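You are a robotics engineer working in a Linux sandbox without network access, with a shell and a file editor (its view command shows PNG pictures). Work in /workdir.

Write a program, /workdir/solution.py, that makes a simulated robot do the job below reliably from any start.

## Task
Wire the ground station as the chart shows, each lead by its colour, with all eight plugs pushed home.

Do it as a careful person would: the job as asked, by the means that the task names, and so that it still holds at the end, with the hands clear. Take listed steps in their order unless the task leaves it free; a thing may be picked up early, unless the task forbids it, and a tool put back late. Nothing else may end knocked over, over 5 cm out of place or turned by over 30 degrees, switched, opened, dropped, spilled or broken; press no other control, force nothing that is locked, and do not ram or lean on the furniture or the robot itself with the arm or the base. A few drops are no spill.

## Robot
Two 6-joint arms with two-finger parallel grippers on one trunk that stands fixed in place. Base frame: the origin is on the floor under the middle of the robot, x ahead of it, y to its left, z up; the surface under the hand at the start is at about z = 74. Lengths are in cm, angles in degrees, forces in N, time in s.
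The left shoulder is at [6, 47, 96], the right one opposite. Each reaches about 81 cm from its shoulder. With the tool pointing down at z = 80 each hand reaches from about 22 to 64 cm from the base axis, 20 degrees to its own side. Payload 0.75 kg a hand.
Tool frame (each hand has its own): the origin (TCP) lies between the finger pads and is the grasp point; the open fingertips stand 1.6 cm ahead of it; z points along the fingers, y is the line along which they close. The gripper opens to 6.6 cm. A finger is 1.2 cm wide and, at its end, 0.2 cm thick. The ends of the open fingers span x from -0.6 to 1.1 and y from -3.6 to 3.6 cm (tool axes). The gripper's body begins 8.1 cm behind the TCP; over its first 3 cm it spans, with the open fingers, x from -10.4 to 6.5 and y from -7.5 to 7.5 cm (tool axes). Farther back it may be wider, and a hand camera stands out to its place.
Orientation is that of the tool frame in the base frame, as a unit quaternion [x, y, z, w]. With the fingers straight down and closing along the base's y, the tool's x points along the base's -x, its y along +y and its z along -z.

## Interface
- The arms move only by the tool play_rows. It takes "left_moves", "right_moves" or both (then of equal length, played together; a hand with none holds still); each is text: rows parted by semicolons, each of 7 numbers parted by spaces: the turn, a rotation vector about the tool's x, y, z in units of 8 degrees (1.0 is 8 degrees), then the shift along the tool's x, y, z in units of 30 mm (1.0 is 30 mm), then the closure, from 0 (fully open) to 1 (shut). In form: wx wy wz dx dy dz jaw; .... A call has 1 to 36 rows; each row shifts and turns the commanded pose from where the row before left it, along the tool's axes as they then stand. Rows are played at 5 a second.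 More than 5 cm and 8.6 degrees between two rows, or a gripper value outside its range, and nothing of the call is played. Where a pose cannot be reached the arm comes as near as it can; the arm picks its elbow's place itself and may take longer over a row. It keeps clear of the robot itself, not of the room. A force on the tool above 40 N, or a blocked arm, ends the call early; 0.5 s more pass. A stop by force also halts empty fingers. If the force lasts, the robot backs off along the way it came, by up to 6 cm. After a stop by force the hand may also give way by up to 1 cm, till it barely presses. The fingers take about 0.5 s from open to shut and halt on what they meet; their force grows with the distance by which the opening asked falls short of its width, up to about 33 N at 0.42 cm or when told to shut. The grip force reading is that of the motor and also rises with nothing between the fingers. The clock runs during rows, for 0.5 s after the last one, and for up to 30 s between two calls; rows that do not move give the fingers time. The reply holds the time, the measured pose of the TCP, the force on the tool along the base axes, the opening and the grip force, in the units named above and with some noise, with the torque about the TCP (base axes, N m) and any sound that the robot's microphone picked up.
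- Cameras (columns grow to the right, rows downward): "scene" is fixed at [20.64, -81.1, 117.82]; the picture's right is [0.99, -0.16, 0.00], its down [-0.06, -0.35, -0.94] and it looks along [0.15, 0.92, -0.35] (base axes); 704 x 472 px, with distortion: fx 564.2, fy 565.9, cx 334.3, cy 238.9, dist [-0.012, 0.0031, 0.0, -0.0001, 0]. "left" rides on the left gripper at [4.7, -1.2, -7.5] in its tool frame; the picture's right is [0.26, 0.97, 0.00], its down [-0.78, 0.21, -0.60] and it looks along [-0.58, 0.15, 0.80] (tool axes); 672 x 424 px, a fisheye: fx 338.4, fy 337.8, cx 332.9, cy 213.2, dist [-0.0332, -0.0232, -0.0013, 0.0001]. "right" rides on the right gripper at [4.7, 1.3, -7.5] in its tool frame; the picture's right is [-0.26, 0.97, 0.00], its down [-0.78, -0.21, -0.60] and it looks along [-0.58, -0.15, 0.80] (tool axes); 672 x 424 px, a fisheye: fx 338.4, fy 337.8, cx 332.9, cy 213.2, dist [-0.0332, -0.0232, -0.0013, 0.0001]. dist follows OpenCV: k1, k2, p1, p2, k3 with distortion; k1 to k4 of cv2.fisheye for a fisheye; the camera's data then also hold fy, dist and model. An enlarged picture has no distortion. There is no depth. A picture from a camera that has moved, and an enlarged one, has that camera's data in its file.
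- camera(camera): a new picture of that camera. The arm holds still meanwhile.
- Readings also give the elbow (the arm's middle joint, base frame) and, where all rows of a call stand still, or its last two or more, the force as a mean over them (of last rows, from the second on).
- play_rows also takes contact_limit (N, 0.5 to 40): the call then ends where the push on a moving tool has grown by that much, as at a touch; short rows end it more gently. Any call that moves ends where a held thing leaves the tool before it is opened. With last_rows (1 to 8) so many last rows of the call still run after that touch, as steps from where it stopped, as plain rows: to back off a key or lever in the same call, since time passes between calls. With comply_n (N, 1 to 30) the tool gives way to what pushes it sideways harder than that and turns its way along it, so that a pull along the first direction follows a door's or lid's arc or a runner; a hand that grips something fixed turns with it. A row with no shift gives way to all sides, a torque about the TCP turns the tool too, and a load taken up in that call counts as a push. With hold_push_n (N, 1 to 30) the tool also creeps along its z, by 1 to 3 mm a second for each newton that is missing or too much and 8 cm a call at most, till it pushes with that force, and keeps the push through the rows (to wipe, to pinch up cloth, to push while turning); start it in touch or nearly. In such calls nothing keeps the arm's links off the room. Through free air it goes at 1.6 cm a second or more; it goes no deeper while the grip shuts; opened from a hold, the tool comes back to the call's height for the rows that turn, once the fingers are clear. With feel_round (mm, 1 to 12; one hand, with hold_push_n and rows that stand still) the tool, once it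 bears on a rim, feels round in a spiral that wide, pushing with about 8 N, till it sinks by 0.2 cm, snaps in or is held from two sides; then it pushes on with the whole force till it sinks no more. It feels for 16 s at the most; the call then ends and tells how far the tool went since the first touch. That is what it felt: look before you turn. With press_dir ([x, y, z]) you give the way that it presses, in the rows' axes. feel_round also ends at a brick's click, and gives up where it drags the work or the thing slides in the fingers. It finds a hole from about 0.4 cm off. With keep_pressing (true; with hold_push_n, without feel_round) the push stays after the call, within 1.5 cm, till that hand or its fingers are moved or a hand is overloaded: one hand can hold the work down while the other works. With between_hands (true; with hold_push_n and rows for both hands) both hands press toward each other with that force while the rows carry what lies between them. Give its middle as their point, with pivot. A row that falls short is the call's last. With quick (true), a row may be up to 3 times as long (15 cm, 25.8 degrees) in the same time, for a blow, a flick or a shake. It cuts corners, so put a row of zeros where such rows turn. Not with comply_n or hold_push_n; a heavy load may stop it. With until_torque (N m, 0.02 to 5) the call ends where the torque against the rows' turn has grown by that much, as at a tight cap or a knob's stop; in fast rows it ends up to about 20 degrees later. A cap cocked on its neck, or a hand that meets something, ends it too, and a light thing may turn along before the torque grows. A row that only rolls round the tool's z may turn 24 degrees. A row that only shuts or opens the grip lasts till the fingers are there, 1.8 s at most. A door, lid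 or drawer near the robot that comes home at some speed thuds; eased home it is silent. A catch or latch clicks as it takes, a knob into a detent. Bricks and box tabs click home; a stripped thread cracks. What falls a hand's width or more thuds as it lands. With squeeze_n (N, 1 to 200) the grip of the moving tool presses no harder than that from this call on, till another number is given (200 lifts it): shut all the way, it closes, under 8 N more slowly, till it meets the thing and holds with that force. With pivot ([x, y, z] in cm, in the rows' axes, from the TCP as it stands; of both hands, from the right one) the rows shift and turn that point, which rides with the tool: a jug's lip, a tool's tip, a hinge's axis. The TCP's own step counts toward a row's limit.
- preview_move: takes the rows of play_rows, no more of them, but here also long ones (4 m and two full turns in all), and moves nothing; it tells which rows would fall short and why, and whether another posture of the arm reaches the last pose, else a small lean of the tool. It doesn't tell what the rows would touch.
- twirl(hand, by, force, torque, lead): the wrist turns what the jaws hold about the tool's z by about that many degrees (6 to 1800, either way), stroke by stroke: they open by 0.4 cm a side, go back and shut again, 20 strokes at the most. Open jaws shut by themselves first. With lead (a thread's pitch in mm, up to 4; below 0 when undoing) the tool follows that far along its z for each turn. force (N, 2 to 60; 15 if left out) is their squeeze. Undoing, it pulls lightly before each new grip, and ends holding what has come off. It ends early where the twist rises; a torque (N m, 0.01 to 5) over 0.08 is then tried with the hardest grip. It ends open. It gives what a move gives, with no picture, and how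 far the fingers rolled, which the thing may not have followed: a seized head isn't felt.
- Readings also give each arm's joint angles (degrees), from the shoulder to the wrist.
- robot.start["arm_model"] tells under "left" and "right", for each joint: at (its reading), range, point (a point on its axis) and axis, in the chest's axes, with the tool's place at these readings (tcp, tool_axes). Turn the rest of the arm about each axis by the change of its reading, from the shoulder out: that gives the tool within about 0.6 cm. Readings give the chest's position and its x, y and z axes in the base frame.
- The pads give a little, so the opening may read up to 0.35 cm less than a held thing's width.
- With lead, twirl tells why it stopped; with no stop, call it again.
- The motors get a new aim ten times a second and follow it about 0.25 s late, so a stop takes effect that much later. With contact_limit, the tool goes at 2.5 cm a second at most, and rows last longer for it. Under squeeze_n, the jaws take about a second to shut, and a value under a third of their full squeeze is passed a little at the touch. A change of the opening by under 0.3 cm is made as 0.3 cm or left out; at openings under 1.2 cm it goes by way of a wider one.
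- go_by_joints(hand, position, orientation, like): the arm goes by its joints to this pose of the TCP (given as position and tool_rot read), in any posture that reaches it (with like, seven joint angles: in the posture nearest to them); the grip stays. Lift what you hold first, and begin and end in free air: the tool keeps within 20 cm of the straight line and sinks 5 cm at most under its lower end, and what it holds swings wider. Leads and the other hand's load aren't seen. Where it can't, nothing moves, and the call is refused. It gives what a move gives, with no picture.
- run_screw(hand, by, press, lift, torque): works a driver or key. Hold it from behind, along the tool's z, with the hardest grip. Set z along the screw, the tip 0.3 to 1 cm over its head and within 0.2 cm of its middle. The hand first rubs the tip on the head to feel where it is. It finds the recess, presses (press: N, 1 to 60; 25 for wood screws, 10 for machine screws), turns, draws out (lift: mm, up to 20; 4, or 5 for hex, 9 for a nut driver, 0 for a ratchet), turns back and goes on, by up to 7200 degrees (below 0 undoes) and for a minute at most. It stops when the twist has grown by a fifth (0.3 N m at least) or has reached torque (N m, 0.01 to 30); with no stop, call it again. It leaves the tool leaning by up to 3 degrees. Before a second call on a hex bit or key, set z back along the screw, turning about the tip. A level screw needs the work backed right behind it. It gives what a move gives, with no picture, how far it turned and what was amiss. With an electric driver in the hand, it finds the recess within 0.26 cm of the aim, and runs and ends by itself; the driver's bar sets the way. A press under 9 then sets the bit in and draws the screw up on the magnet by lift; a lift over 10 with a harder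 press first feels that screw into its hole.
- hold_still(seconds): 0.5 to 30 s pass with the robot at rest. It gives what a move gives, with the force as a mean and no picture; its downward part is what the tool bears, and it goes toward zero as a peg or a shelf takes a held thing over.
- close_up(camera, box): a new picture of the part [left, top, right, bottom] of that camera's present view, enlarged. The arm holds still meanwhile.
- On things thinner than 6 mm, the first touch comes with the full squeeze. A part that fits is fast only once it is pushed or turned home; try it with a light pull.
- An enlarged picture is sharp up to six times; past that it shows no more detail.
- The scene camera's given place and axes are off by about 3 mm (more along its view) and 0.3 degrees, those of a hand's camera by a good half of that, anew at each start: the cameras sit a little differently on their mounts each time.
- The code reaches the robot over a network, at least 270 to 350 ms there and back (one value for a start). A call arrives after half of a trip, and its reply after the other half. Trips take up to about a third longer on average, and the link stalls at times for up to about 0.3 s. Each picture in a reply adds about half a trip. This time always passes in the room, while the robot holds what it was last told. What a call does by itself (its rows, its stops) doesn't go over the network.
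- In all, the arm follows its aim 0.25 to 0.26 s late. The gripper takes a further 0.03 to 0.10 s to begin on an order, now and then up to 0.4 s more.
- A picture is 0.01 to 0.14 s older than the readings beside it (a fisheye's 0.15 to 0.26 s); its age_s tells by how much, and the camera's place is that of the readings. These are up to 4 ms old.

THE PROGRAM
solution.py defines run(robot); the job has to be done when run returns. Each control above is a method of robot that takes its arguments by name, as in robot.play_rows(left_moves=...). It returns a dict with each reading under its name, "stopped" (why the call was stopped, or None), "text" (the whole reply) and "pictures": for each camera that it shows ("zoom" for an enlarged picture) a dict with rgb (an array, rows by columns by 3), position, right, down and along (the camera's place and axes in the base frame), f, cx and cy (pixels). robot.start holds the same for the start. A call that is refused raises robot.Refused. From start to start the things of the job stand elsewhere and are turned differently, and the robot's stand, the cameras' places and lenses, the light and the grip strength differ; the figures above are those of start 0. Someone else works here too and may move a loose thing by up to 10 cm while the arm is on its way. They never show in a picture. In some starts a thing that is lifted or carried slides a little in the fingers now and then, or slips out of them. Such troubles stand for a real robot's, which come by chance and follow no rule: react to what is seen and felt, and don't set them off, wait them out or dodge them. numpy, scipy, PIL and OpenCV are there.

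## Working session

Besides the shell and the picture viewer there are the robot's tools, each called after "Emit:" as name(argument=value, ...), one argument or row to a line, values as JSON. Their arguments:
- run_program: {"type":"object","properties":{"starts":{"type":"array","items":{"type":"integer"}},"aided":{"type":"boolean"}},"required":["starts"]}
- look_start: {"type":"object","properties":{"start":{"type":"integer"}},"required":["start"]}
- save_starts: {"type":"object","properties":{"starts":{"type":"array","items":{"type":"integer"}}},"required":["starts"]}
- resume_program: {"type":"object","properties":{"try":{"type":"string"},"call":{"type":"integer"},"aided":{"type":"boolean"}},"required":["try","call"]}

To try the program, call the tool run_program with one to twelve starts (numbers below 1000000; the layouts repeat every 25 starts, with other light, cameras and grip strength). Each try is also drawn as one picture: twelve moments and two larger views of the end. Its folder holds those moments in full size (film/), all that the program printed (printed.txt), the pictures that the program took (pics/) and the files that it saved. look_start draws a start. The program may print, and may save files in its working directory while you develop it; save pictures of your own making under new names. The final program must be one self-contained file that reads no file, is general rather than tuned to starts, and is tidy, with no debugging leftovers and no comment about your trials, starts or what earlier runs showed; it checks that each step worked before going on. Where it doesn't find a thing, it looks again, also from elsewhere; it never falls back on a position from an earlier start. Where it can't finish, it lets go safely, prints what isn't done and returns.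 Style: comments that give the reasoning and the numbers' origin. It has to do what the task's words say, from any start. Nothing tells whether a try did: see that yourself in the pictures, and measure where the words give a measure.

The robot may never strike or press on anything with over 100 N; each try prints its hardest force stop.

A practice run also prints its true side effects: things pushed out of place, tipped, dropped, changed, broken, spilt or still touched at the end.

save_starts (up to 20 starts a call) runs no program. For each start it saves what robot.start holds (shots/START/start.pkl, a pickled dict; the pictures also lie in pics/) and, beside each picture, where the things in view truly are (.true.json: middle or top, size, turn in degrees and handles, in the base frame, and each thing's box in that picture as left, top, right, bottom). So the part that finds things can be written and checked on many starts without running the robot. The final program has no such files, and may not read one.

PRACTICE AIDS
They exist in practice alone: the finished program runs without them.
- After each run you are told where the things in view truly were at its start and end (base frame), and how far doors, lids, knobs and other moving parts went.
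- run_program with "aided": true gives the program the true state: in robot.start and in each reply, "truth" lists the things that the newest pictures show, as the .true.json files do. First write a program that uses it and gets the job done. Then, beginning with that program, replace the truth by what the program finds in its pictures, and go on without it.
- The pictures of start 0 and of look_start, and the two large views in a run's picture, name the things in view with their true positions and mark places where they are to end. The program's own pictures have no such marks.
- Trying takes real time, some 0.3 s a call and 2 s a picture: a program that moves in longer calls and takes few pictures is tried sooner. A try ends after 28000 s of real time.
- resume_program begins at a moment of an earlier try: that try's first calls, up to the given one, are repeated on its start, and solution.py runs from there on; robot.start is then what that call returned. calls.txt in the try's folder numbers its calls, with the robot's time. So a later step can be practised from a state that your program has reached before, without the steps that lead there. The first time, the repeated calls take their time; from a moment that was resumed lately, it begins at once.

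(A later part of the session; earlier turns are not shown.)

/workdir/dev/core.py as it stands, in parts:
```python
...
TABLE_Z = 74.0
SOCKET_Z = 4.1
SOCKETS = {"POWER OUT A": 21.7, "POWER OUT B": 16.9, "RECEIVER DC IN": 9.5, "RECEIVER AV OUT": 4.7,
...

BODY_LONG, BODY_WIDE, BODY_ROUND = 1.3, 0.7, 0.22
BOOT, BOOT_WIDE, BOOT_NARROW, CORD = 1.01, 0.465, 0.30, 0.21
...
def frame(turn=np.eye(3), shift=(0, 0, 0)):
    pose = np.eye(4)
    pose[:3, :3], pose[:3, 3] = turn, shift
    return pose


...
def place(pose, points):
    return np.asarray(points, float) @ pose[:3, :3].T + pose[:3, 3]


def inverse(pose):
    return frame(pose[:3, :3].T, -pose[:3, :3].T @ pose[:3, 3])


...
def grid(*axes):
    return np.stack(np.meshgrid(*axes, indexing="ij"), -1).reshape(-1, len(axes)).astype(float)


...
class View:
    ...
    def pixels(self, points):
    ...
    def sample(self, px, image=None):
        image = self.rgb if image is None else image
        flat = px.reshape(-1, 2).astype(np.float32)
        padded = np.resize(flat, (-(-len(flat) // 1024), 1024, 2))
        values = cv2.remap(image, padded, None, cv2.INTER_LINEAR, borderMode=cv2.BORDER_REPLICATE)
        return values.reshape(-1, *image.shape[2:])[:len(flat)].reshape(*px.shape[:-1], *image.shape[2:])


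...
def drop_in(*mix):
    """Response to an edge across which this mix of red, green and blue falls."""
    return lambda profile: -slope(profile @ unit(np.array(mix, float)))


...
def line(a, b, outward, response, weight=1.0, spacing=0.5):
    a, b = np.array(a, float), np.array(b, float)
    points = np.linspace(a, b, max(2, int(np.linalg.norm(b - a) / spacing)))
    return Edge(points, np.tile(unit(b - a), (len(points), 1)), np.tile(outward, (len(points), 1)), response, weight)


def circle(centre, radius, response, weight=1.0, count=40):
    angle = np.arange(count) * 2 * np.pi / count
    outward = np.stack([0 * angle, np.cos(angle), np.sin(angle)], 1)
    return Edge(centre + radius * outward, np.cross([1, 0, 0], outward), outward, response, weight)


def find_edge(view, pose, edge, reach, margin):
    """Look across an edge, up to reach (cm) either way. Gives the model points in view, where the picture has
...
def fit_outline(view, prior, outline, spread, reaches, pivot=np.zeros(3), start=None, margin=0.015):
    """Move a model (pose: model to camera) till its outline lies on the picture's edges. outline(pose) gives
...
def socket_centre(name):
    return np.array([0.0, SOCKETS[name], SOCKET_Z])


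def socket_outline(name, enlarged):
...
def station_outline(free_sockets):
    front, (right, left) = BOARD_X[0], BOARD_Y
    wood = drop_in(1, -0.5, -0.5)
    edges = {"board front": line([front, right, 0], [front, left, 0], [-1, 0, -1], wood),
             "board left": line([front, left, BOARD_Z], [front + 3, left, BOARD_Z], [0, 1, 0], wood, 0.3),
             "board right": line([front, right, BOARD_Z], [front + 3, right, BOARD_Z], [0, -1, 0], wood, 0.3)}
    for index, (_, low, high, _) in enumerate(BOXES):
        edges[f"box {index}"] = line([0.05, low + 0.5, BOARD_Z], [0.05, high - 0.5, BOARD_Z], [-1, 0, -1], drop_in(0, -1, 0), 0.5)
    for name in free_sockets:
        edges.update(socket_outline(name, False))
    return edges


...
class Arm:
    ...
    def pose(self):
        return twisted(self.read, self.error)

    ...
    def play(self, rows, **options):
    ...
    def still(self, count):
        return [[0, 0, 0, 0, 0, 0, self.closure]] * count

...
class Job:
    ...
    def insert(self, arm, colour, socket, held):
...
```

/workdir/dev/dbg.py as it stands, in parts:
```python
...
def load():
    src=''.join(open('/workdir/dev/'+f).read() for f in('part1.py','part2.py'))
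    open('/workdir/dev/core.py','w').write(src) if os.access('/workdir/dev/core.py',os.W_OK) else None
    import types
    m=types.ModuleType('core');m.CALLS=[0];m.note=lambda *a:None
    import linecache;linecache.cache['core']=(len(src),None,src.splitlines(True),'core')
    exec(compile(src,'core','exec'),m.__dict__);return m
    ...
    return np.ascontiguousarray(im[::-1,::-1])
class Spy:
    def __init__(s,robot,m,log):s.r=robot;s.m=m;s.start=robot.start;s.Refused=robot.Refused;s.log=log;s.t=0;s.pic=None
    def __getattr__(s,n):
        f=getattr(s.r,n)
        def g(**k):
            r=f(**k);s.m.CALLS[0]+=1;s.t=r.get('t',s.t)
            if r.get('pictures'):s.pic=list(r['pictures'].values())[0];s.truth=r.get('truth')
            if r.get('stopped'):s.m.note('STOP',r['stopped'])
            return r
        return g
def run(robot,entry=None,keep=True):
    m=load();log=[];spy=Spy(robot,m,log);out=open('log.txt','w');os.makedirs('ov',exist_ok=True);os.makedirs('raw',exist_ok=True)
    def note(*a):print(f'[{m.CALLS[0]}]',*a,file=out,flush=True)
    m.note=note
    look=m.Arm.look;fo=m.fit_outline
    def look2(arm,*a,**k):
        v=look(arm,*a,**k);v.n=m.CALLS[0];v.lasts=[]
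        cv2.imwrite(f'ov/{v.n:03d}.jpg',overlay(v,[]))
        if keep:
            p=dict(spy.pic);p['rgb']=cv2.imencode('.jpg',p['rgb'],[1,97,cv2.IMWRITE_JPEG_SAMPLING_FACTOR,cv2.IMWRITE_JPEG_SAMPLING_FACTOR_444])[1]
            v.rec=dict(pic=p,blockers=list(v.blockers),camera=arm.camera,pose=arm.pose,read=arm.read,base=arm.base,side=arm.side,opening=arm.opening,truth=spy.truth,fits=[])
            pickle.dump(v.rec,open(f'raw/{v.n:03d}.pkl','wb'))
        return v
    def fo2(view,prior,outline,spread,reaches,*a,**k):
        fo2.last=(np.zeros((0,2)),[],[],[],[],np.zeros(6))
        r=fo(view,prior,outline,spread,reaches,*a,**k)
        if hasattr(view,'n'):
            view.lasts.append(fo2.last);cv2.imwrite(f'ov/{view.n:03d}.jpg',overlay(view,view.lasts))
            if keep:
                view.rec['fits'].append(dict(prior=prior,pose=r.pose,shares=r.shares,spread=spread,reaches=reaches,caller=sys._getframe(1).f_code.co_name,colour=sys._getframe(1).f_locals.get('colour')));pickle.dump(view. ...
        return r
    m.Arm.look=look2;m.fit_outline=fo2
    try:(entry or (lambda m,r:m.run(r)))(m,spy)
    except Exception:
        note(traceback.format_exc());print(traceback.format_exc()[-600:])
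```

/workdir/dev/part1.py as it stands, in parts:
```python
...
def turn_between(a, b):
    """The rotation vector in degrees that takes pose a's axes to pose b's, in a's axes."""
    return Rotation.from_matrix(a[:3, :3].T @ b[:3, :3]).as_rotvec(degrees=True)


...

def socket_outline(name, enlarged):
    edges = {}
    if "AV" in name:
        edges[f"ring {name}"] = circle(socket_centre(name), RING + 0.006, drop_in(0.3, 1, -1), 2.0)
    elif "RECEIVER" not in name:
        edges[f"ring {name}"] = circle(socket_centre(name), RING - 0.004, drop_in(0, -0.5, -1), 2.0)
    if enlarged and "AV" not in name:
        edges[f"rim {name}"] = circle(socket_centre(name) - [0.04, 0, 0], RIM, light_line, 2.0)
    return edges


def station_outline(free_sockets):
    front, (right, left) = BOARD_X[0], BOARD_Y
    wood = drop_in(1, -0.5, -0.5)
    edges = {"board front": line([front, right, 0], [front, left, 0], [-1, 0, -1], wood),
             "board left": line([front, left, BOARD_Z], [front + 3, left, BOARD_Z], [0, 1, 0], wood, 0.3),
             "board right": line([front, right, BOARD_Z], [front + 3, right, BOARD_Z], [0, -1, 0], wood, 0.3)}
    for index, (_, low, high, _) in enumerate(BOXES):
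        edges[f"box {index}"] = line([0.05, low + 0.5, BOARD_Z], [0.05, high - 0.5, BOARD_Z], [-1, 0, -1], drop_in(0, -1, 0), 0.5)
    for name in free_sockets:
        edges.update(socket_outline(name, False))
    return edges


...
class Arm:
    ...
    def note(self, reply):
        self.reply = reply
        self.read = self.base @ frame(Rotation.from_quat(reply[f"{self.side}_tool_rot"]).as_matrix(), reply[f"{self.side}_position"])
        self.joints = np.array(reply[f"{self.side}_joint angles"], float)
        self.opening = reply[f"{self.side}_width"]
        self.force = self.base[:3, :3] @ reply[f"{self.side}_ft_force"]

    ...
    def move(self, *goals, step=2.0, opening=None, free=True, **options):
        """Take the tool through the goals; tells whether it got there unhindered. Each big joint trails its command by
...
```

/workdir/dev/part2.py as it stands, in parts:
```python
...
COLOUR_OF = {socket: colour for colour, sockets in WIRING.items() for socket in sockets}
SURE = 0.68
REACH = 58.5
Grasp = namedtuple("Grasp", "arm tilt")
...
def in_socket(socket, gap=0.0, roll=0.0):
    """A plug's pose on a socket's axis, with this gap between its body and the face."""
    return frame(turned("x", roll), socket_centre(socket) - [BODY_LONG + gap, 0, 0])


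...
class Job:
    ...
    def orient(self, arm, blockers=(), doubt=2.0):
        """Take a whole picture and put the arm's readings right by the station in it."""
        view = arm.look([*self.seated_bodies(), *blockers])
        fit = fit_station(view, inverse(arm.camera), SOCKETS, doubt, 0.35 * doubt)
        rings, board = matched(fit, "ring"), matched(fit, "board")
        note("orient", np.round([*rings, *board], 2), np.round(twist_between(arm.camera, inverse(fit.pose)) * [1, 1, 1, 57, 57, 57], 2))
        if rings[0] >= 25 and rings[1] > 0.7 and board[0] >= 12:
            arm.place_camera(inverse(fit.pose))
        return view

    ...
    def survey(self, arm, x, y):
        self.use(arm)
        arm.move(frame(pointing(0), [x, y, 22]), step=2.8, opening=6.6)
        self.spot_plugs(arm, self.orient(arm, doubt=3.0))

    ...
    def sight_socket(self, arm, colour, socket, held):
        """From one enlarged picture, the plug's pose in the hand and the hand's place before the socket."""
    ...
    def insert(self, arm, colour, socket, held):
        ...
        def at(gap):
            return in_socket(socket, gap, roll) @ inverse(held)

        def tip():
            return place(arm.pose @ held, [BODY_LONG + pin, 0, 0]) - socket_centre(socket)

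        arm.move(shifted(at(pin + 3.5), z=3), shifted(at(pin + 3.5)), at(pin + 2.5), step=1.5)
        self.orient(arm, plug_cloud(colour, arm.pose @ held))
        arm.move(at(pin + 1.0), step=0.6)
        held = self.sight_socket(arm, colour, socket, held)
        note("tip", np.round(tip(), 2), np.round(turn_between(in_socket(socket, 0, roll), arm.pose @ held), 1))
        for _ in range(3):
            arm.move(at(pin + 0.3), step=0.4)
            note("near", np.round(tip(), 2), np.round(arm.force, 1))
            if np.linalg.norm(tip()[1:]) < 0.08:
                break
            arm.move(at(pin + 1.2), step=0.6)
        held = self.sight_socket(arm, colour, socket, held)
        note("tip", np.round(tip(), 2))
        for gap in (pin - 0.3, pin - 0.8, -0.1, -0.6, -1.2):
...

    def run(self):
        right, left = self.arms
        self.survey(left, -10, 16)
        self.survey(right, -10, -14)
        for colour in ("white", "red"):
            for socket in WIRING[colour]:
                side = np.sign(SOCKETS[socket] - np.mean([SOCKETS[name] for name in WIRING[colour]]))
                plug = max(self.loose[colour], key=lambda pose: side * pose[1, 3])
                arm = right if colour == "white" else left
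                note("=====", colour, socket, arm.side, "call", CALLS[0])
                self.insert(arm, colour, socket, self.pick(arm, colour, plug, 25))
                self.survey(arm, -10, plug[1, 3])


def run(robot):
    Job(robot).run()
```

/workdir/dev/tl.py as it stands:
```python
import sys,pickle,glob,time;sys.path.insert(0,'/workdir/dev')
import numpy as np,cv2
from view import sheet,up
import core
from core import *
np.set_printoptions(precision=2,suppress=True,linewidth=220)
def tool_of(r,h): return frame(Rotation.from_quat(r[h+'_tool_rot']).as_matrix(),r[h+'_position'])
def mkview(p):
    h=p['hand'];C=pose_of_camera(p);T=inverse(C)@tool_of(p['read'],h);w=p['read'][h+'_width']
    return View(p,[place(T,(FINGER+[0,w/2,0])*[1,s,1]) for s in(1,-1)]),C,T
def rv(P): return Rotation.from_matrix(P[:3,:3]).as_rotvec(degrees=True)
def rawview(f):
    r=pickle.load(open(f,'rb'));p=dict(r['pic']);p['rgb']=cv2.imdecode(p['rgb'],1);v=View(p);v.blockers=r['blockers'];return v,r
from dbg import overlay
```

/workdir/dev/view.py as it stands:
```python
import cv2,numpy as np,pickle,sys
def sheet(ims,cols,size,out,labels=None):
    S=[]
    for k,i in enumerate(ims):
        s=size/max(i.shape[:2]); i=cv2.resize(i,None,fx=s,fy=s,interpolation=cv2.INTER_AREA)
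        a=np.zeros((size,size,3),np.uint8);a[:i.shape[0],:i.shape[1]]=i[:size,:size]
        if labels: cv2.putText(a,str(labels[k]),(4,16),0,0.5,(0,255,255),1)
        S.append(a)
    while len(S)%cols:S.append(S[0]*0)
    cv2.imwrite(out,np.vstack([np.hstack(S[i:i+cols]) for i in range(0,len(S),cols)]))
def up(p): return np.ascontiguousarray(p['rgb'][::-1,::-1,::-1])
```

```bash
cd /workdir && python - <<'E'
s=open('dev/part1.py').read()
a=s.index('SOCKET_Z = ');b=s.index('BODY_LONG, BODY_WIDE, BODY_ROUND =')
s=s[:a]+'''SOCKET_Z = 4.41
SOCKETS = {"POWER OUT A": 21.7, "POWER OUT B": 16.87, "RECEIVER DC IN": 9.5, "RECEIVER AV OUT": 4.63,
           "MONITOR DC IN": -3.38, "MONITOR AV IN": -9.36, "RECORDER AV IN": -16.93, "RECORDER AV OUT": -21.7}
RING, RIM = 0.9, 0.358
BOARD_X, BOARD_Y, BOARD_Z = (-0.4, 9.2), (-26.15, 26.85), 1.0
BOX_DEPTH = 8.0
BOXES = [("blue", 14.04, 24.38, 8.0), ("dark", 1.94, 12.18, 7.4), ("dark", -12.65, 0.08, 7.5), ("red", -24.2, -14.3, 7.4)]

'''+s[b:]
s=s.replace("line([0.05, low + 0.5, BOARD_Z], [0.05, high - 0.5, BOARD_Z]","line([0.21, low + 0.5, BOARD_Z], [0.21, high - 0.5, BOARD_Z]")
s=s.replace('[front, left, BOARD_Z], [front + 3, left, BOARD_Z], [0, 1, 0], wood, 0.3','[0, left, BOARD_Z], [4, left, BOARD_Z], [0, 1, 0], wood, 0.5').replace('[front, right, BOARD_Z], [front + 3, right, BOARD_Z], [0, -1, 0], wood, 0.3','[0, right, BOARD_Z], [4, right, BOARD_Z], [0, -1, 0], wood, 0.5')
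open('dev/part1.py','w').write(s)
E
cat dev/part1.py dev/part2.py > dev/core.py; cat > dev/t_rim.py <<'E'
from tl import *
ims=[]
for n,s in((19,'MONITOR AV IN'),(68,'RECORDER AV OUT'),(101,'POWER OUT B'),(133,'RECEIVER DC IN')):
    v,r=rawview(f'runs/008_start0/raw/{n:03d}.pkl');E=socket_outline(s,True)
    P=inverse(r['camera'])@frame(shift=[0,0,-0.31])
    f=fit_outline(v,P,lambda _:E,[0.01]*3+[.5]*3,(0.5,0.3,.1,.05),socket_centre(s));print(f.shares)
    g=grid([0],np.linspace(1.1,-1.1,331),np.linspace(1.1,-1.1,331)).reshape(331,331,3).transpose(1,0,2)+socket_centre(s)
    im=np.clip(v.sample(v.pixels(place(f.pose,g)))[...,::-1]*1.3,0,255).astype(np.uint8)
    for k in range(-10,11):cv2.line(im,(165+15*k,163),(165+15*k,167),(0,0,255));cv2.line(im,(163,165+15*k),(167,165+15*k),(0,0,255))
    ims.append(im)
    if 'AV' in s:
        for nm,resp,r0 in(('hole',drop_in(-1,-1,0),0.2),('line',lambda p:-2*gaussian_filter1d(p[...,2],1.5,axis=1,order=2,mode='nearest'),0.24),('in',drop_in(-.5,-.3,1),0.26)):
            e=circle(socket_centre(s),r0,resp);pts,found,normal,scale,clear=find_edge(v,f.pose,e,0.08,None)
            px=v.pixels(place(f.pose,pts));d=((found-px)*normal).sum(1)
            A=np.stack([((v.pixels(place(f.pose,pts+0.01*dd))-px)*normal).sum(1)/0.01 for dd in(e.outward,np.array([1,0,0]),np.array([0,1,0]))],1)
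            x=np.linalg.lstsq(A,d,rcond=None)[0];print(nm,np.round(x+[r0,0,0],3).tolist(),(d-A@x).std(),clear.mean())
cv2.imwrite('pics/a.png',np.hstack(ims))
E
python dev/t_rim.py
```

```text
{'ring MONITOR AV IN': (24, 26)}
hole [0.225, -0.04, 0.003] 0.49381166318946806 1.0
line [0.251, -0.042, 0.003] 0.6192336059199147 1.0
in [0.297, -0.035, 0.005] 0.32355676756902596 1.0
{'ring RECORDER AV OUT': (32, 40)}
hole [0.226, -0.032, -0.002] 0.566621858313632 1.0
line [0.249, -0.033, -0.003] 0.8456083885518746 1.0
in [0.299, -0.029, -0.0] 0.5428263515660523 1.0
{'ring POWER OUT B': (40, 40), 'rim POWER OUT B': (40, 40)}
{'rim RECEIVER DC IN': (40, 40)}
```

View /workdir/pics/a.png

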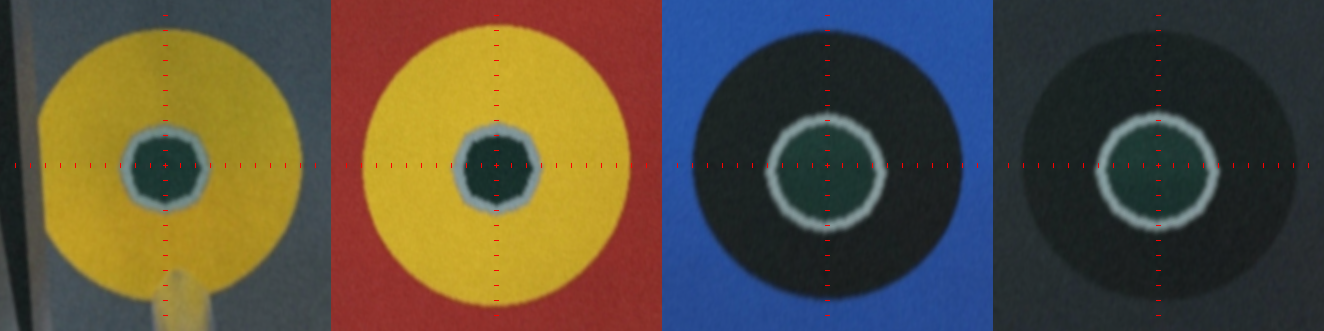

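```bash
cd /workdir && python - <<'E'
s=open('dev/part1.py').read()
a=s.index('def socket_outline');b=s.index('def station_outline')
s=s[:a]+'''def socket_outline(name, enlarged):
    """A socket's printed ring and, for an enlarged picture, the light rim of its hole, which stands out a little."""
    centre = socket_centre(name)
    rim = centre - [0.035, 0, 0]
    if "AV" in name:
        edges = {"ring": circle(centre, RING, drop_in(0.3, 1, -1), 2.0)}
        small = {"rim": circle(rim, 0.298, drop_in(-0.5, -0.3, 1), count=24), "hole": circle(rim, 0.225, drop_in(-1, -1, 0), count=24)}
    else:
        # The receiver's black ring hardly shows on its black case.
        edges = {} if "RECEIVER" in name else {"ring": circle(centre, RING, drop_in(0, -0.5, -1), 2.0)}
        small = {"rim": circle(rim, 0.358, light_line, 2.0)}
    return {f"{part} {name}": edge for part, edge in {**edges, **(small if enlarged else {})}.items()}


'''+s[b:]
s=s.replace("RING, RIM = 0.9, 0.358","RING = 0.895")
open('dev/part1.py','w').write(s)
s=open('dev/part2.py').read()
a=s.index('        arm.move(at(pin + 1.0), step=0.6)');b=s.index('        held = self.sight_socket(arm, colour, socket, held)\n        note("tip", np.round(tip(), 2))\n        arm.move(arm.pose')
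s=s[:a]+'''        for gap in (1.7, 1.3, 1.0, 0.8, 0.6, 0.45, 0.3, 0.15, 0.0, -0.15, -0.3):
            arm.move(at(pin + gap), step=0.3)
            note("creep", gap, np.round(tip(), 2), np.round(arm.force, 1), np.round(np.degrees(arm.lag), 2))
            if gap in (1.0, 0.45):
                held = self.sight_socket(arm, colour, socket, held)
                note("tip", np.round(tip(), 2), np.round(turn_between(in_socket(socket, 0, roll), arm.pose @ held), 1))
        for gap in (0.2, -0.1, -0.4, -0.7, -1.0, -1.3):
            arm.move(at(gap), step=0.25, free=False)
            note("push", gap, np.round(tip(), 2), np.round(arm.force, 1), [l for l in arm.reply["text"].splitlines() if not l.startswith(("left", "right", "chest", "t:"))], [k for k in arm.reply if not k.startswith(("left", "right", "chest", "t", "stopped", "pictures"))])
            if arm.reply["stopped"]:
                break
'''+s[b:]
s=s.replace("rings[0] >= 25 and","rings[0] >= 15 and")
s=s.replace("        self.survey(left, -10, 16)\n        self.survey(right, -10, -14)","        self.survey(left, -13, 16)\n        self.survey(right, -13, -14)").replace("self.survey(arm, -10,","self.survey(arm, -13,")
open('dev/part2.py','w').write(s)
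E
```

```text
(no output)
```

Emit:
run_program(
  starts=[0],
  aided=true,
)

```text
start 0: the program ran to its end; ended at 272 s after 153 calls; force stops 2, the hardest at 40 N; side effects: none; picture: runs/009_start0/film.png
truly, at the start (base frame, cm): power lead middle [30.9, -4.9, 74.3]; power plug middle [40.1, 2.8, 74.7], turned -68.0 degrees; power plug middle [42.8, -3.8, 74.7], turned -68.0 degrees; power lead middle [34.1, 20.7, 74.3]; power plug middle [45.6, 24.3, 74.7], turned -90.0 degrees; power plug middle [45.5, 17.1, 74.7], turned -90.0 degrees; video lead middle [34.8, -17.4, 74.3]; video plug middle [45.4, -11.1, 74.7], turned -76.0 degrees; video plug middle [47.1, -18.1, 74.7], turned -76.0 degrees; video lead middle [27.2, -22.3, 74.4]; video plug middle [39.5, -22.4, 74.7], turned -107.0 degrees; video plug middle [37.4, -29.3, 74.7], turned -107.0 degrees; propeller carton middle [42.0, 36.0, 74.9], turned -6.0 degrees; wiring chart middle [72.3, 5.7, 87.3], turned -84.0 degrees
truly, at the end (base frame, cm): power lead middle [35.0, 4.5, 74.3]; power plug middle [47.8, 4.0, 74.7], turned -107.0 degrees; power plug middle [43.4, -3.3, 74.7], turned -111.0 degrees; power lead middle [34.1, 20.7, 74.3]; power plug middle [45.6, 24.3, 74.7], turned -90.0 degrees; power plug middle [45.5, 17.1, 74.7], turned -90.0 degrees; video lead middle [34.9, -17.3, 74.3]; video plug middle [45.4, -11.1, 74.7], turned -76.0 degrees; video plug middle [47.1, -18.1, 74.7], turned -76.0 degrees; video lead middle [36.2, -21.0, 74.4]; video plug middle [47.5, -15.1, 74.7], turned -88.0 degrees; video plug middle [48.1, -27.1, 75.0], turned -98.0 degrees; propeller carton middle [42.0, 36.0, 74.9], turned -6.0 degrees; wiring chart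 middle [72.3, 5.7, 87.3], turned -84.0 degrees; brown pizza-style box right side middle [41.8, 46.4, 74.1], turned to 0.0 degrees (shut 90.0, open 0.0); brown pizza-style box right front ear middle [32.6, 46.4, 74.1], turned to -0.0 degrees (shut 90.0, open 0.0)
truly, parts that move: brown pizza-style box right side turns from 90 (shut) to 0 (open) degrees: 0 at the start, 0 to 0 on the way, 0 at the end; brown pizza-style box right front ear turns from 90 (shut) to 0 (open) degrees: -0 at the start, -0 to -0 on the way, -0 at the end; brown pizza-style box wall top turns from 90 (shut) to 0 (open) degrees: -0 at the start, -0 to -0 on the way, -0 at the end; brown pizza-style box right back ear turns from 90 (shut) to 0 (open) degrees: 0 at the start, 0 to 0 on the way, 0 at the end
```

```bash
cd /workdir && grep -v "loose\|plug {" $(ls -d runs/* | tail -1)/log.txt | cut -c1-160
```

```text
[3] orient [105.     1.    70.     0.97] [-0.83 -1.35 -0.65  3.23 -3.48  2.57]
[6] orient [120.     1.    50.     0.98] [ 0.01 -1.5  -0.22  0.41  1.55  0.78]
[6] ===== white MONITOR AV IN right call 6
[8] orient [61.    0.94 47.    0.98] [ 0.66 -0.04 -0.2  -1.59 -1.23 -1.79]
[11] down [-5.1 -5.1  6.6] [-0.08  0.38 -0.05]
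[12] before [ 0.23 -0.45  0.03] [-0.1  0.1 -0.8]
[13] width 1.29
[15] held [0.11 0.23 0.03] [ 1.1  1.4 -1.3]
[17] orient [63.    1.   61.    0.97] [ 0.06  0.04 -0.01  0.09 -0.15 -0.01]
[18] creep 1.7 [-1.62  0.08 -0.04] [-6.8 -6.6  2.6] [-0.25  0.7  -0.4 ]
[19] creep 1.3 [-1.36 -0.02 -0.04] [-5.9 -6.4  3.2] [-0.25  0.7  -0.4 ]
[20] creep 1.0 [-0.98 -0.02 -0.05] [-7.7 -6.6  2.4] [-0.25  0.7  -0.4 ]
[21] mouth {'ring MONITOR AV IN': (21, 21), 'rim MONITOR AV IN': (24, 24), 'hole MONITOR AV IN': (24, 24)} [0.05 0.01 0.03]
[21] tip [-1.03 -0.01 -0.08] [-0.4 -0.2  0.3]
[22] creep 0.8 [-0.74 -0.01  0.05] [-6.7 -6.2  2.2] [-0.25  0.7  -0.4 ]
[23] creep 0.6 [-0.65  0.08  0.08] [-4.6 -3.   3.2] [-0.25  0.7  -0.4 ]
[24] creep 0.45 [-0.43 -0.1  -0.09] [-7.2 -6.   3.3] [-0.18  0.7  -0.4 ]
[25] mouth {'ring MONITOR AV IN': (16, 16), 'rim MONITOR AV IN': (18, 18), 'hole MONITOR AV IN': (18, 19)} [-0.07 -0.01  0.01]
[25] tip [-0.34 -0.09 -0.09] [-0.2 -0.3 -0. ]
[26] creep 0.3 [-0.26  0.03 -0.02] [-6.7 -5.6  1.9] [-0.22  0.59 -0.4 ]
[27] creep 0.15 [-0.15 -0.07 -0.02] [-7.8 -5.2  2.8] [-0.25  0.57 -0.4 ]
[28] creep 0.0 [-0.05  0.02 -0.07] [-6.1 -6.2  2.3] [-0.25  0.62 -0.4 ]
[29] creep -0.15 [ 0.11 -0.01 -0.  ] [-6.7 -6.2  2.5] [-0.25  0.63 -0.4 ]
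[30] creep -0.3 [ 0.27 -0.01 -0.07] [-7.3 -5.5  2.3] [-0.25  0.63 -0.4 ]
[31] push 0.2 [ 0.38  0.01 -0.09] [-21.2 -13.8  12.2] [] []
[32] push -0.1 [ 0.42 -0.   -0.11] [-22.1 -12.7  14.4] [] []
[33] push -0.4 [ 0.47 -0.01 -0.36] [-19.5 -10.2  14. ] [] []
[34] push -0.7 [ 0.48 -0.02 -0.55] [-24.5 -14.6  13.8] [] []
[35] push -1.0 [ 0.56 -0.03 -0.8 ] [-26.  -14.5  13.2] [] []
[36] push -1.3 [ 0.67 -0.04 -1.14] [-26.6 -16.   11.3] [] []
[37] mouth {'ring MONITOR AV IN': (24, 27), 'rim MONITOR AV IN': (18, 24), 'hole MONITOR AV IN': (17, 24)} [ 0.23 -0.07 -0.03]
[37] tip [ 0.35 -0.13 -1.12]
[43] orient [111.     1.    63.     0.98] [-0.36 -0.14  0.06  1.66  1.45  1.88]
[43] ===== white RECORDER AV OUT right call 43
[45] orient [ 0.    0.   15.    0.75] [-0.02  0.    0.33 -0.25 -0.99  0.5 ]
[48] down [-4.1 -2.9  3.4] [ 0.02  0.32 -0.  ]
[49] before [-0.05 -0.49 -0.03] [ 0.6  2.4 -0.4]
[50] width 1.29
[52] held [-0.33  0.17 -0.1 ] [ 0.8  1.4 -1. ]
[54] orient [26.    1.   31.    0.94] [ 0.87  0.02 -0.16 -1.66 -1.22 -1.95]
[55] creep 1.7 [-1.75 -0.18  0.03] [ 4.1  2.9 -5.6] [-0.25 -0.7   0.3 ]
[56] creep 1.3 [-1.39  0.06 -0.1 ] [-6.2 -2.9  2.4] [-0.25  0.7  -0.4 ]
[57] creep 1.0 [-1.07  0.11  0.02] [-7.9 -2.8  1.1] [-0.25  0.7  -0.4 ]
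[58] mouth {'ring RECORDER AV OUT': (20, 20), 'rim RECORDER AV OUT': (22, 23), 'hole RECORDER AV OUT': (24, 24)} [ 0.04 -0.03  0.05]
[58] tip [-1.23  0.21  0.14] [ 0.1 -0.8  0.9]
[59] creep 0.8 [-0.68 -0.06  0.07] [-6.9 -2.6  2.3] [-0.25  0.7  -0.4 ]
[60] creep 0.6 [-0.66 -0.02 -0.03] [-6.1 -3.7  2.6] [-0.25  0.68 -0.4 ]
[61] creep 0.45 [-0.41  0.05 -0.05] [-6.9 -3.3  2. ] [-0.25  0.57 -0.4 ]
[62] mouth {'ring RECORDER AV OUT': (18, 18), 'rim RECORDER AV OUT': (18, 18), 'hole RECORDER AV OUT': (20, 20)} [ 0.06 -0.04  0.03]
[62] tip [-0.5   0.1  -0.07] [ 0.1  0.4 -0.2]
[63] creep 0.3 [-0.22  0.   -0.03] [-2.6 -0.9  1.6] [-0.25  0.44 -0.35]
[64] creep 0.15 [-0.22  0.03 -0.03] [-6.8 -2.8  1.1] [-0.24  0.5  -0.4 ]
[65] creep 0.0 [ 0.02  0.01 -0.09] [-7. -3.  2.] [-0.25  0.54 -0.4 ]
[66] creep -0.15 [ 0.2   0.07 -0.05] [-6.9 -2.5  2.2] [-0.25  0.38 -0.4 ]
[67] creep -0.3 [ 0.28 -0.03 -0.03] [-6.1 -3.3  1.6] [-0.22  0.38 -0.4 ]
[68] push 0.2 [ 0.39 -0.07 -0.27] [-19.4  -6.8  10.2] [] []
[69] push -0.1 [ 0.45 -0.08 -0.58] [-17.7  -5.7  10.9] [] []
[70] push -0.4 [ 0.51 -0.1  -0.71] [-18.9  -4.7  11.2] [] []
[71] push -0.7 [ 0.64 -0.09 -0.98] [-21.5  -6.8   9. ] [] []
[72] push -1.0 [ 0.73 -0.16 -1.13] [-23.9  -8.2   9.6] [] []
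[73] push -1.3 [ 1.06 -0.1  -1.21] [-23.4  -7.9   8.5] [] []
[74] mouth {'ring RECORDER AV OUT': (20, 20), 'rim RECORDER AV OUT': (19, 24), 'hole RECORDER AV OUT': (16, 24)} [ 0.17 -0.07 -0.01]
[74] tip [ 0.98 -0.17 -1.14]
[80] orient [73.    1.   36.    0.92] [-0.54 -0.09  0.1   1.99  1.17  1.97]
[80] ===== red POWER OUT B left call 80
[83] orient [84.    1.   48.    0.96] [ 0.3   0.02  0.14 -2.1  -0.86 -0.74]
[86] down [-6.4 10.7  3.9] [-0.08 -0.12 -0.14]
[87] before [0.18 0.18 0.12] [-0.5 -1.3  0.6]
[88] width 1.29
[90] held [ 0.19 -0.05  0.09] [-0.4 -2.7 -0.4]
[92] orient [58.    1.   47.    0.96] [ 0.01  0.06  0.12  0.41  0.92 -0.6 ]
[93] creep 1.7 [-1.77 -0.04 -0.01] [-8.4  7.4  1.8] [-0.25  0.7  -0.4 ]
[94] creep 1.3 [-1.35  0.03  0.03] [-5.6  5.1  2.4] [-0.25  0.7  -0.4 ]
[95] creep 1.0 [-1.    0.    0.02] [-8.8  6.4  1.8] [-0.25  0.7  -0.4 ]
[96] mouth {'ring POWER OUT B': (20, 20), 'rim POWER OUT B': (29, 32)} [-0.14  0.06  0.01]
[96] tip [-0.85 -0.05  0.03] [-0.4 -0.5  0.4]
[97] creep 0.8 [-0.83 -0.09  0.03] [-8.4  7.4  1.2] [-0.25  0.7  -0.4 ]
[98] creep 0.6 [-0.61  0.1  -0.01] [-8.6  7.2  1. ] [-0.25  0.7  -0.4 ]
[99] creep 0.45 [-0.42 -0.07 -0.04] [-8.7  7.2  1.1] [-0.25  0.7  -0.4 ]
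[100] mouth {'ring POWER OUT B': (18, 18), 'rim POWER OUT B': (28, 28)} [-0.05 -0.05  0.01]
[100] tip [-0.37 -0.03 -0.06] [ 0.1 -0.  -0.3]
[101] creep 0.3 [-0.24 -0.05  0.01] [-8.5  6.   0.9] [-0.12  0.61 -0.14]
[102] creep 0.15 [-0.09 -0.07  0.03] [-8.1  6.9  1.7] [-0.05  0.68 -0.3 ]
[103] creep 0.0 [ 0.02 -0.03  0.02] [-7.3  6.1  2.3] [-0.16  0.69 -0.4 ]
[104] creep -0.15 [ 0.23  0.03 -0.05] [-8.7  7.8  1.5] [-0.24  0.47 -0.4 ]
[105] creep -0.3 [ 0.24 -0.03 -0.09] [-6.1  3.8  0.2] [-0.25  0.45 -0.4 ]
[106] push 0.2 [ 0.28 -0.03 -0.14] [-14.5   8.8   6.3] [] []
[107] push -0.1 [ 0.32 -0.04 -0.16] [-18.6  12.9   8. ] [] []
[108] push -0.4 [ 0.37 -0.08 -0.2 ] [-21.4  14.5  10.4] [] []
[109] push -0.7 [ 0.4  -0.08 -0.2 ] [-22.   14.3  12.4] [] []
[110] push -1.0 [ 0.46 -0.12 -0.22] [-20.8  10.2  14.8] [] []
[111] STOP stopped in row 10 (left hand): the force on the tool passed its limit at 40 N (the readings are from after the stop); the commanded pose is now the m
[111] push -1.3 [ 0.43 -0.12 -0.2 ] [ 2.8 -2.9  4.9] ['stops so far: 1, the hardest at 40 N', 'stopped in row 10 (left hand): the force on the tool passed its l
[112] mouth {'ring POWER OUT B': (16, 16), 'rim POWER OUT B': (3, 3)} [-0.03 -0.1  -0.02]
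[112] tip [ 0.44  0.   -0.16]
[118] orient [104.     1.    45.     0.92] [-0.46 -0.28 -0.38  1.63 -0.07  1.84]
[118] ===== red RECEIVER DC IN left call 118
[120] orient [60.    1.   61.    0.94] [ 0.19  0.12  0.43 -1.61  0.08 -1.64]
[123] down [-7.3  6.5  3. ] [-0.07  0.01  0.07]
[124] before [ 0.24 -0.04  0.  ] [ 0.7 -7.2 -0.1]
[125] width 1.29
[127] held [ 0.25 -0.06  0.  ] [-0.1 -7.6 -0.3]
[129] orient [40.  1. 52.  1.] [-0.05  0.23 -0.12  0.1  -0.67  0.14]
[130] creep 1.7 [-1.71 -0.01 -0.06] [-10.4  10.4   1.5] [-0.25  0.7  -0.4 ]
[131] creep 1.3 [-1.4   0.03 -0.05] [-10.   10.8   2.3] [-0.25  0.7  -0.4 ]
[132] creep 1.0 [-0.91  0.05  0.03] [-10.6  11.1   1.8] [-0.25  0.7  -0.4 ]
[133] mouth {'rim RECEIVER DC IN': (38, 38)} [ 0.02  0.06 -0.01]
[133] tip [-0.93 -0.01  0.05] [-0.6 -0.2  0.2]
[134] creep 0.8 [-0.8  -0.02 -0.05] [-12.5  11.8   1.9] [-0.21  0.7  -0.4 ]
[135] creep 0.6 [-0.56 -0.09  0.04] [-10.8  13.3   1.5] [-0.25  0.7  -0.4 ]
[136] creep 0.45 [-0.55 -0.06  0.02] [-10.5  11.3   1.9] [-0.25  0.59 -0.14]
[137] mouth {'rim RECEIVER DC IN': (27, 27)} [-0.1  -0.04 -0.  ]
[137] tip [-0.45 -0.03  0.02] [ 0.1  0.  -0.2]
[138] creep 0.3 [-0.2  -0.01  0.04] [-7.5  8.3  1.7] [-0.11  0.7  -0.4 ]
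[139] creep 0.15 [-0.15  0.03 -0.02] [-10.8  11.9   1.4] [-0.07  0.7  -0.4 ]
[140] creep 0.0 [-0.09 -0.02 -0.06] [-10.7  11.1   0.8] [-0.12  0.69 -0.4 ]
[141] creep -0.15 [ 0.18  0.01 -0.01] [-12.9  13.    2.2] [-0.21  0.7  -0.4 ]
[142] creep -0.3 [ 0.21 -0.01 -0.01] [-2.9 -0.8  4.5] [-0.25  0.63 -0.25]
[143] push 0.2 [ 0.26 -0.05 -0.05] [-20.3  19.4   6. ] ['stops so far: 1, the hardest at 40 N'] ['stops so far']
[144] push -0.1 [ 0.28 -0.07 -0.06] [-23.3  21.7   7.2] ['stops so far: 1, the hardest at 40 N'] ['stops so far']
[145] push -0.4 [ 0.3  -0.08 -0.06] [-22.2  17.7   8.6] ['stops so far: 1, the hardest at 40 N'] ['stops so far']
[146] STOP stopped in row 8 (left hand): the force on the tool passed its limit at 40 N (the readings are from after the stop); the commanded pose is now the me
[146] push -0.7 [ 0.29 -0.08 -0.06] [-0.1 -0.5  2.7] ['stops so far: 2, the hardest at 40 N', 'stopped in row 8 (left hand): the force on the tool passed its li
[147] mouth {'rim RECEIVER DC IN': (4, 4)} [ 0.   -0.04 -0.01]
[147] tip [ 0.27 -0.07 -0.05]
[153] orient [62.  1. 50.  1.] [-0.47 -0.03 -0.04  1.4   0.83  0.71]
```

```bash
cd /workdir && python - <<'E'
import sys;sys.path.insert(0,'dev')
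from view import *
ns=(25,37,62,100,112,147)
sheet([cv2.imread(f'runs/009_start0/ov/{n:03d}.jpg') for n in ns],3,520,'pics/a.png',ns)
E
grep "plug {" runs/009_start0/log.txt | cut -c1-130 | head -24; grep STOP runs/009_start0/log.txt | head -1; grep -i "click\|sound\|hear" -r runs/008_start0/*.txt runs/009_start0/*.txt | head; ls runs/008_start0; sed -n 28,34p runs/008_start0/calls.txt | cut -c1-200
```

```text
[10] plug {'body': (108, 108), 'boot': (17, 17), 'pin': (19, 21)} [ 0.37 -0.3   0.83 -0.08 -0.03 -0.15]
[12] plug {'body': (108, 108), 'boot': (16, 16), 'pin': (13, 13)} [ 0.01  0.39 -0.12 -0.15 -0.06 -0.04]
[15] plug {'body': (70, 109), 'boot': (15, 15), 'pin': (9, 11)} [ 1.15  1.29 -1.27  0.09  0.25  0.05]
[21] plug {'body': (81, 108), 'boot': (16, 16), 'pin': (5, 11)} [-0.31 -0.09  0.51 -0.    0.   -0.01]
[25] plug {'body': (80, 108), 'boot': (16, 16), 'pin': (8, 11)} [-0.05 -0.32  0.08  0.01 -0.   -0.01]
[37] plug {'body': (41, 109), 'boot': (2, 15), 'pin': (2, 13)} [-0.4  -0.57 -2.83 -0.09 -0.03 -0.05]
[41] plug {'body': (3, 108), 'boot': (3, 15), 'pin': (4, 21)} [ 0.1   1.32 -1.49  0.13 -0.01 -0.13]
[47] plug {'body': (108, 108), 'boot': (15, 15), 'pin': (18, 20)} [ 1.36  1.66 -0.12  0.28 -0.18 -0.41]
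[49] plug {'body': (107, 107), 'boot': (14, 14), 'pin': (9, 9)} [-0.21  0.51 -0.4  -0.04 -0.14  0.04]
[52] plug {'body': (28, 110), 'boot': (10, 12), 'pin': (1, 8)} [ 0.81 -0.99 -0.98  0.24  0.19  0.19]
[58] plug {'body': (72, 109), 'boot': (14, 14), 'pin': (4, 9)} [ 0.1  -0.81  0.72 -0.13  0.05  0.14]
[62] plug {'body': (78, 109), 'boot': (14, 14), 'pin': (6, 9)} [-0.15  0.07 -0.04 -0.03  0.01  0.02]
[74] plug {'body': (37, 110), 'boot': (0, 15), 'pin': (2, 9)} [-1.53 -0.42 -2.14  0.1  -0.04  0.04]
[78] plug {'body': (6, 108), 'boot': (3, 15), 'pin': (4, 21)} [-0.99  0.97 -1.19  0.09  0.08 -0.11]
[85] plug {'body': (83, 106), 'boot': (18, 18), 'pin': (4, 16)} [-0.66 -1.57 -1.28  0.18  0.07 -0.3 ]
[87] plug {'body': (79, 105), 'boot': (17, 17), 'pin': (0, 9)} [ 0.23  0.01  0.1  -0.07  0.05 -0.02]
[90] plug {'body': (73, 104), 'boot': (19, 19), 'pin': (1, 13)} [-0.4  -1.42 -0.38  0.01 -0.06  0.03]
[96] plug {'body': (78, 105), 'boot': (19, 19), 'pin': (3, 13)} [-0.35 -0.32  0.14  0.01  0.    0.  ]
[100] plug {'body': (75, 105), 'boot': (19, 19), 'pin': (2, 13)} [-0.21 -0.02 -0.07  0.   -0.   -0.01]
[112] plug {'body': (78, 104), 'boot': (19, 19), 'pin': (9, 13)} [ 0.29 -0.49  0.62 -0.01 -0.    0.01]
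[116] plug {'body': (0, 104), 'boot': (0, 20), 'pin': (5, 20)} [-0.01  0.08  0.07 -0.07  0.04 -0.06]
[122] plug {'body': (93, 106), 'boot': (19, 19), 'pin': (8, 18)} [ 0.29 -4.59  0.3  -0.33  0.1   0.31]
[124] plug {'body': (82, 107), 'boot': (20, 20), 'pin': (1, 15)} [ 0.55 -2.5  -0.05  0.01 -0.01 -0.12]
[127] plug {'body': (76, 107), 'boot': (20, 20), 'pin': (7, 16)} [-0.11 -0.35 -0.31 -0.   -0.06 -0.  ]
[111] STOP stopped in row 10 (left hand): the force on the tool passed its limit at 40 N (the readings are from after the stop); the commanded pose is now the measured one
calls.txt
film
film.png
log.txt
ov
pics
printed.txt
raw
solution.py
28 53.2 s play_rows
29 55.4 s play_rows
30 57.6 s play_rows
31 60.3 s play_rows
32 60.7 s close_up
33 62.4 s play_rows
34 64.4 s play_rows
```

View /workdir/pics/a.png

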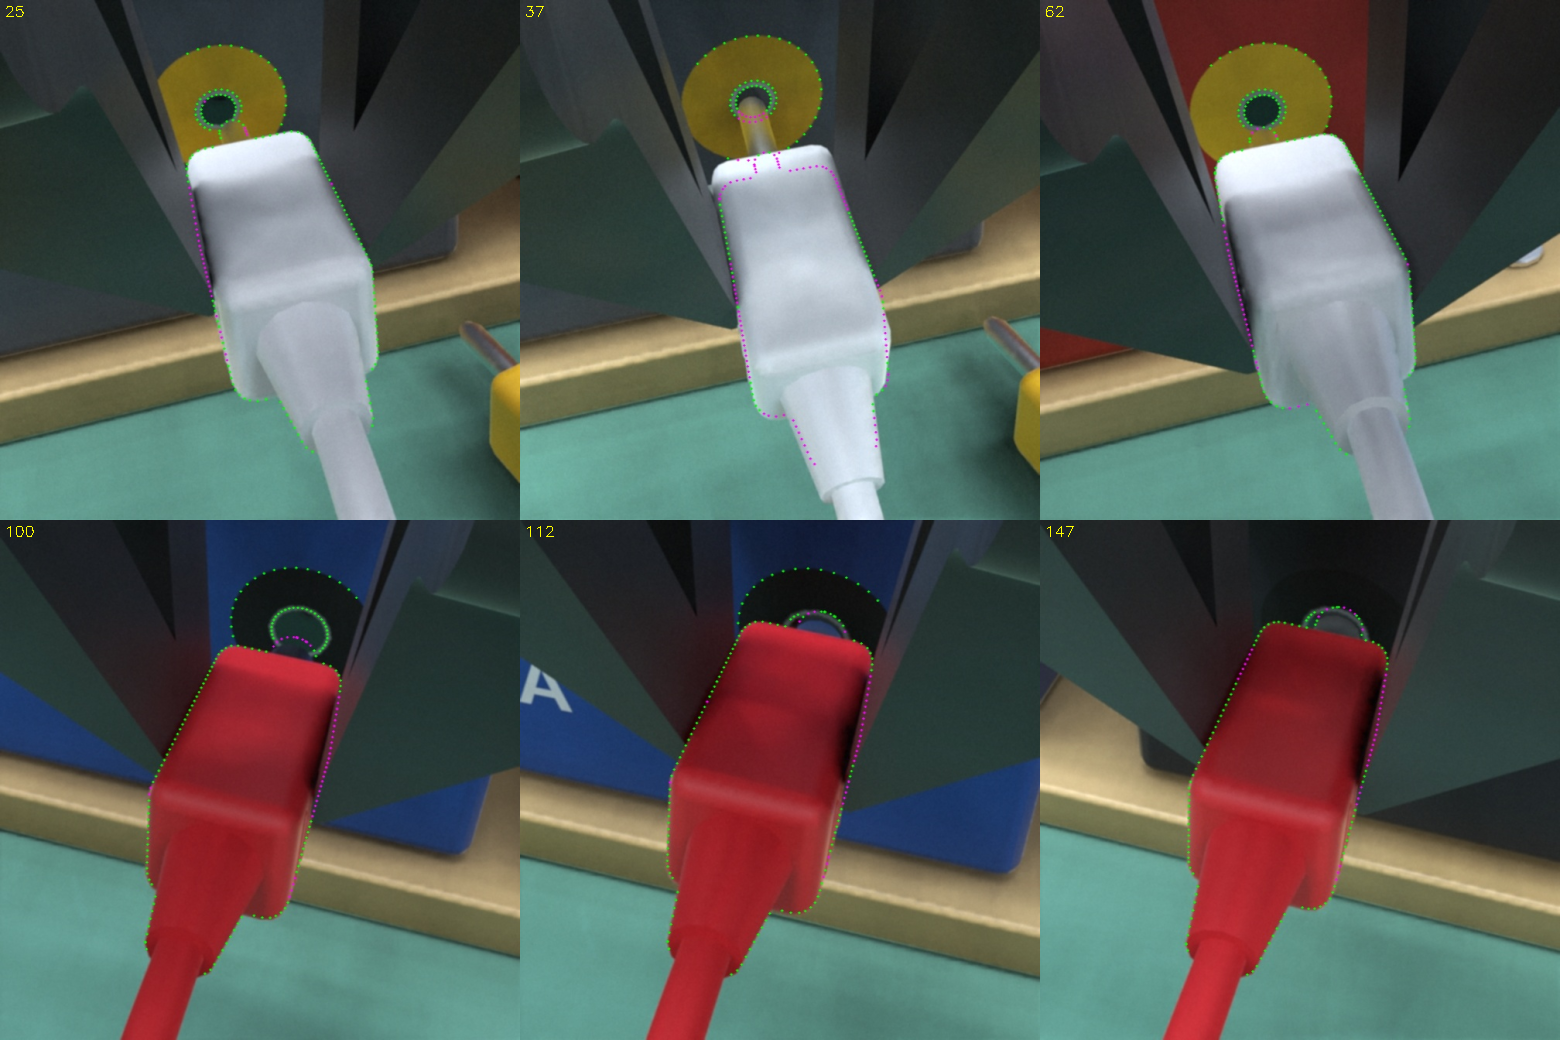

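```bash
cd /workdir && df -h . | tail -1; du -sh runs/009_start0/*; ls runs/009_start0/pics | head -12; rm -f dev/sfm*.pkl dev/calviews.pkl; python - <<'E'
s=open('dev/dbg.py').read()
a=s.index('class Spy');b=s.index('def run(')
s=s[:a]+'''def slim(r):
    r=dict(r)
    if r.get('pictures'):
        r['pictures']={k:{**p,'rgb':cv2.imencode('.png',p['rgb'],[cv2.IMWRITE_PNG_COMPRESSION,1])[1]} for k,p in r['pictures'].items()}
    return r
def fat(r):
    for p in (r.get('pictures') or {}).values():p['rgb']=cv2.imdecode(p['rgb'],1)
    return r
class Spy:
    def __init__(s,robot,m,replay):
        s.r=robot;s.m=m;s.Refused=robot.Refused;s.t=0;s.pic=None;s.truth=None;s.upto=0;s.tape=open('tape.pkl','wb')
        if replay:
            s.old=open('/workdir/runs/'+replay[0]+'/tape.pkl','rb');s.upto=replay[1];s.start=fat(pickle.load(s.old))
        else:s.start=robot.start
        pickle.dump(slim(s.start),s.tape);m.LIVE=lambda:m.CALLS[0]>=s.upto
    def __getattr__(s,n):
        def g(**k):
            if s.m.CALLS[0]<s.upto:
                r=fat(pickle.load(s.old));assert r['call'][0]==n,(r['call'],n)
            else:r=getattr(s.r,n)(**k)
            pickle.dump({**slim(r),'call':(n,k)},s.tape);s.tape.flush()
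            s.m.CALLS[0]+=1;s.t=r.get('t',s.t)
            if r.get('pictures'):s.pic=list(r['pictures'].values())[0];s.truth=r.get('truth')
            extra=[l for l in r.get('text','').splitlines() if not l.startswith(('left','right','chest','t:','stops so far'))] if n=='play_rows' else []
            if extra:s.m.note('TEXT',' | '.join(extra)[:300])
            return r
        return g
'''+s[b:]
s=s.replace("def run(robot,entry=None,keep=True):","def run(robot,entry=None,keep=True,replay=None):").replace("Spy(robot,m,log)","Spy(robot,m,replay)")
s=s.replace("    def note(*a):print(","    def note(*a):\n        if m.LIVE():print(")
open('dev/dbg.py','w').write(s)
s=open('dev/part2.py').read()
a=s.index('        for gap in (0.2, -0.1, -0.4');b=s.index('        held = self.sight_socket(arm, colour, socket, held)\n        note("tip", np.round(tip(), 2))\n        arm.move(arm.pose')
s=s[:a]+'''        axis = [float(v) for v in arm.pose[0, :3]]
        note("before push", np.round(arm.force, 1))
        for push in (10, 18, 25):
            arm.play(arm.still(12), hold_push_n=push, press_dir=axis, **MODE[socket])
            note("push", push, np.round(tip(), 2), np.round(arm.force, 1), np.round(turn_between(in_socket(socket, 0, roll), arm.pose @ held), 1))
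            if tip()[0] > pin + 0.05:
                break
        arm.command, arm.lag = arm.read, np.zeros(3)
'''+s[b:]
s=s.replace('''            if gap in (1.0, 0.45):''','''            if gap in (1.0, 0.45):''').replace('''            note("creep", gap, np.round(tip(), 2), np.round(arm.force, 1), np.round(np.degrees(arm.lag), 2))''','''            if gap < 0.1: note("creep", gap, np.round(tip(), 2), np.round(arm.force, 1))''').replace("0.0, -0.15, -0.3):","0.0, -0.15):")
s=s.replace('SURE = 0.68','SURE = 0.68\nMODE = {"MONITOR AV IN": dict(comply_n=1), "RECORDER AV OUT": dict(feel_round=2), "POWER OUT B": dict(comply_n=1), "RECEIVER DC IN": dict(feel_round=2)}')
open('dev/part2.py','w').write(s)
E
```

```text
/dev/vda        252G  2.2G   79G   3% /
4.0K	runs/009_start0/calls.txt
2.8M	runs/009_start0/film
1.4M	runs/009_start0/film.png
16K	runs/009_start0/log.txt
3.2M	runs/009_start0/ov
22M	runs/009_start0/pics
0	runs/009_start0/printed.txt
6.2M	runs/009_start0/raw
4.0K	runs/009_start0/solution.py
000_left.json
000_left.png
000_right.json
000_right.png
000_scene.json
000_scene.png
004_left.json
004_left.png
008_right.json
008_right.png
010_right.json
010_right.png
```

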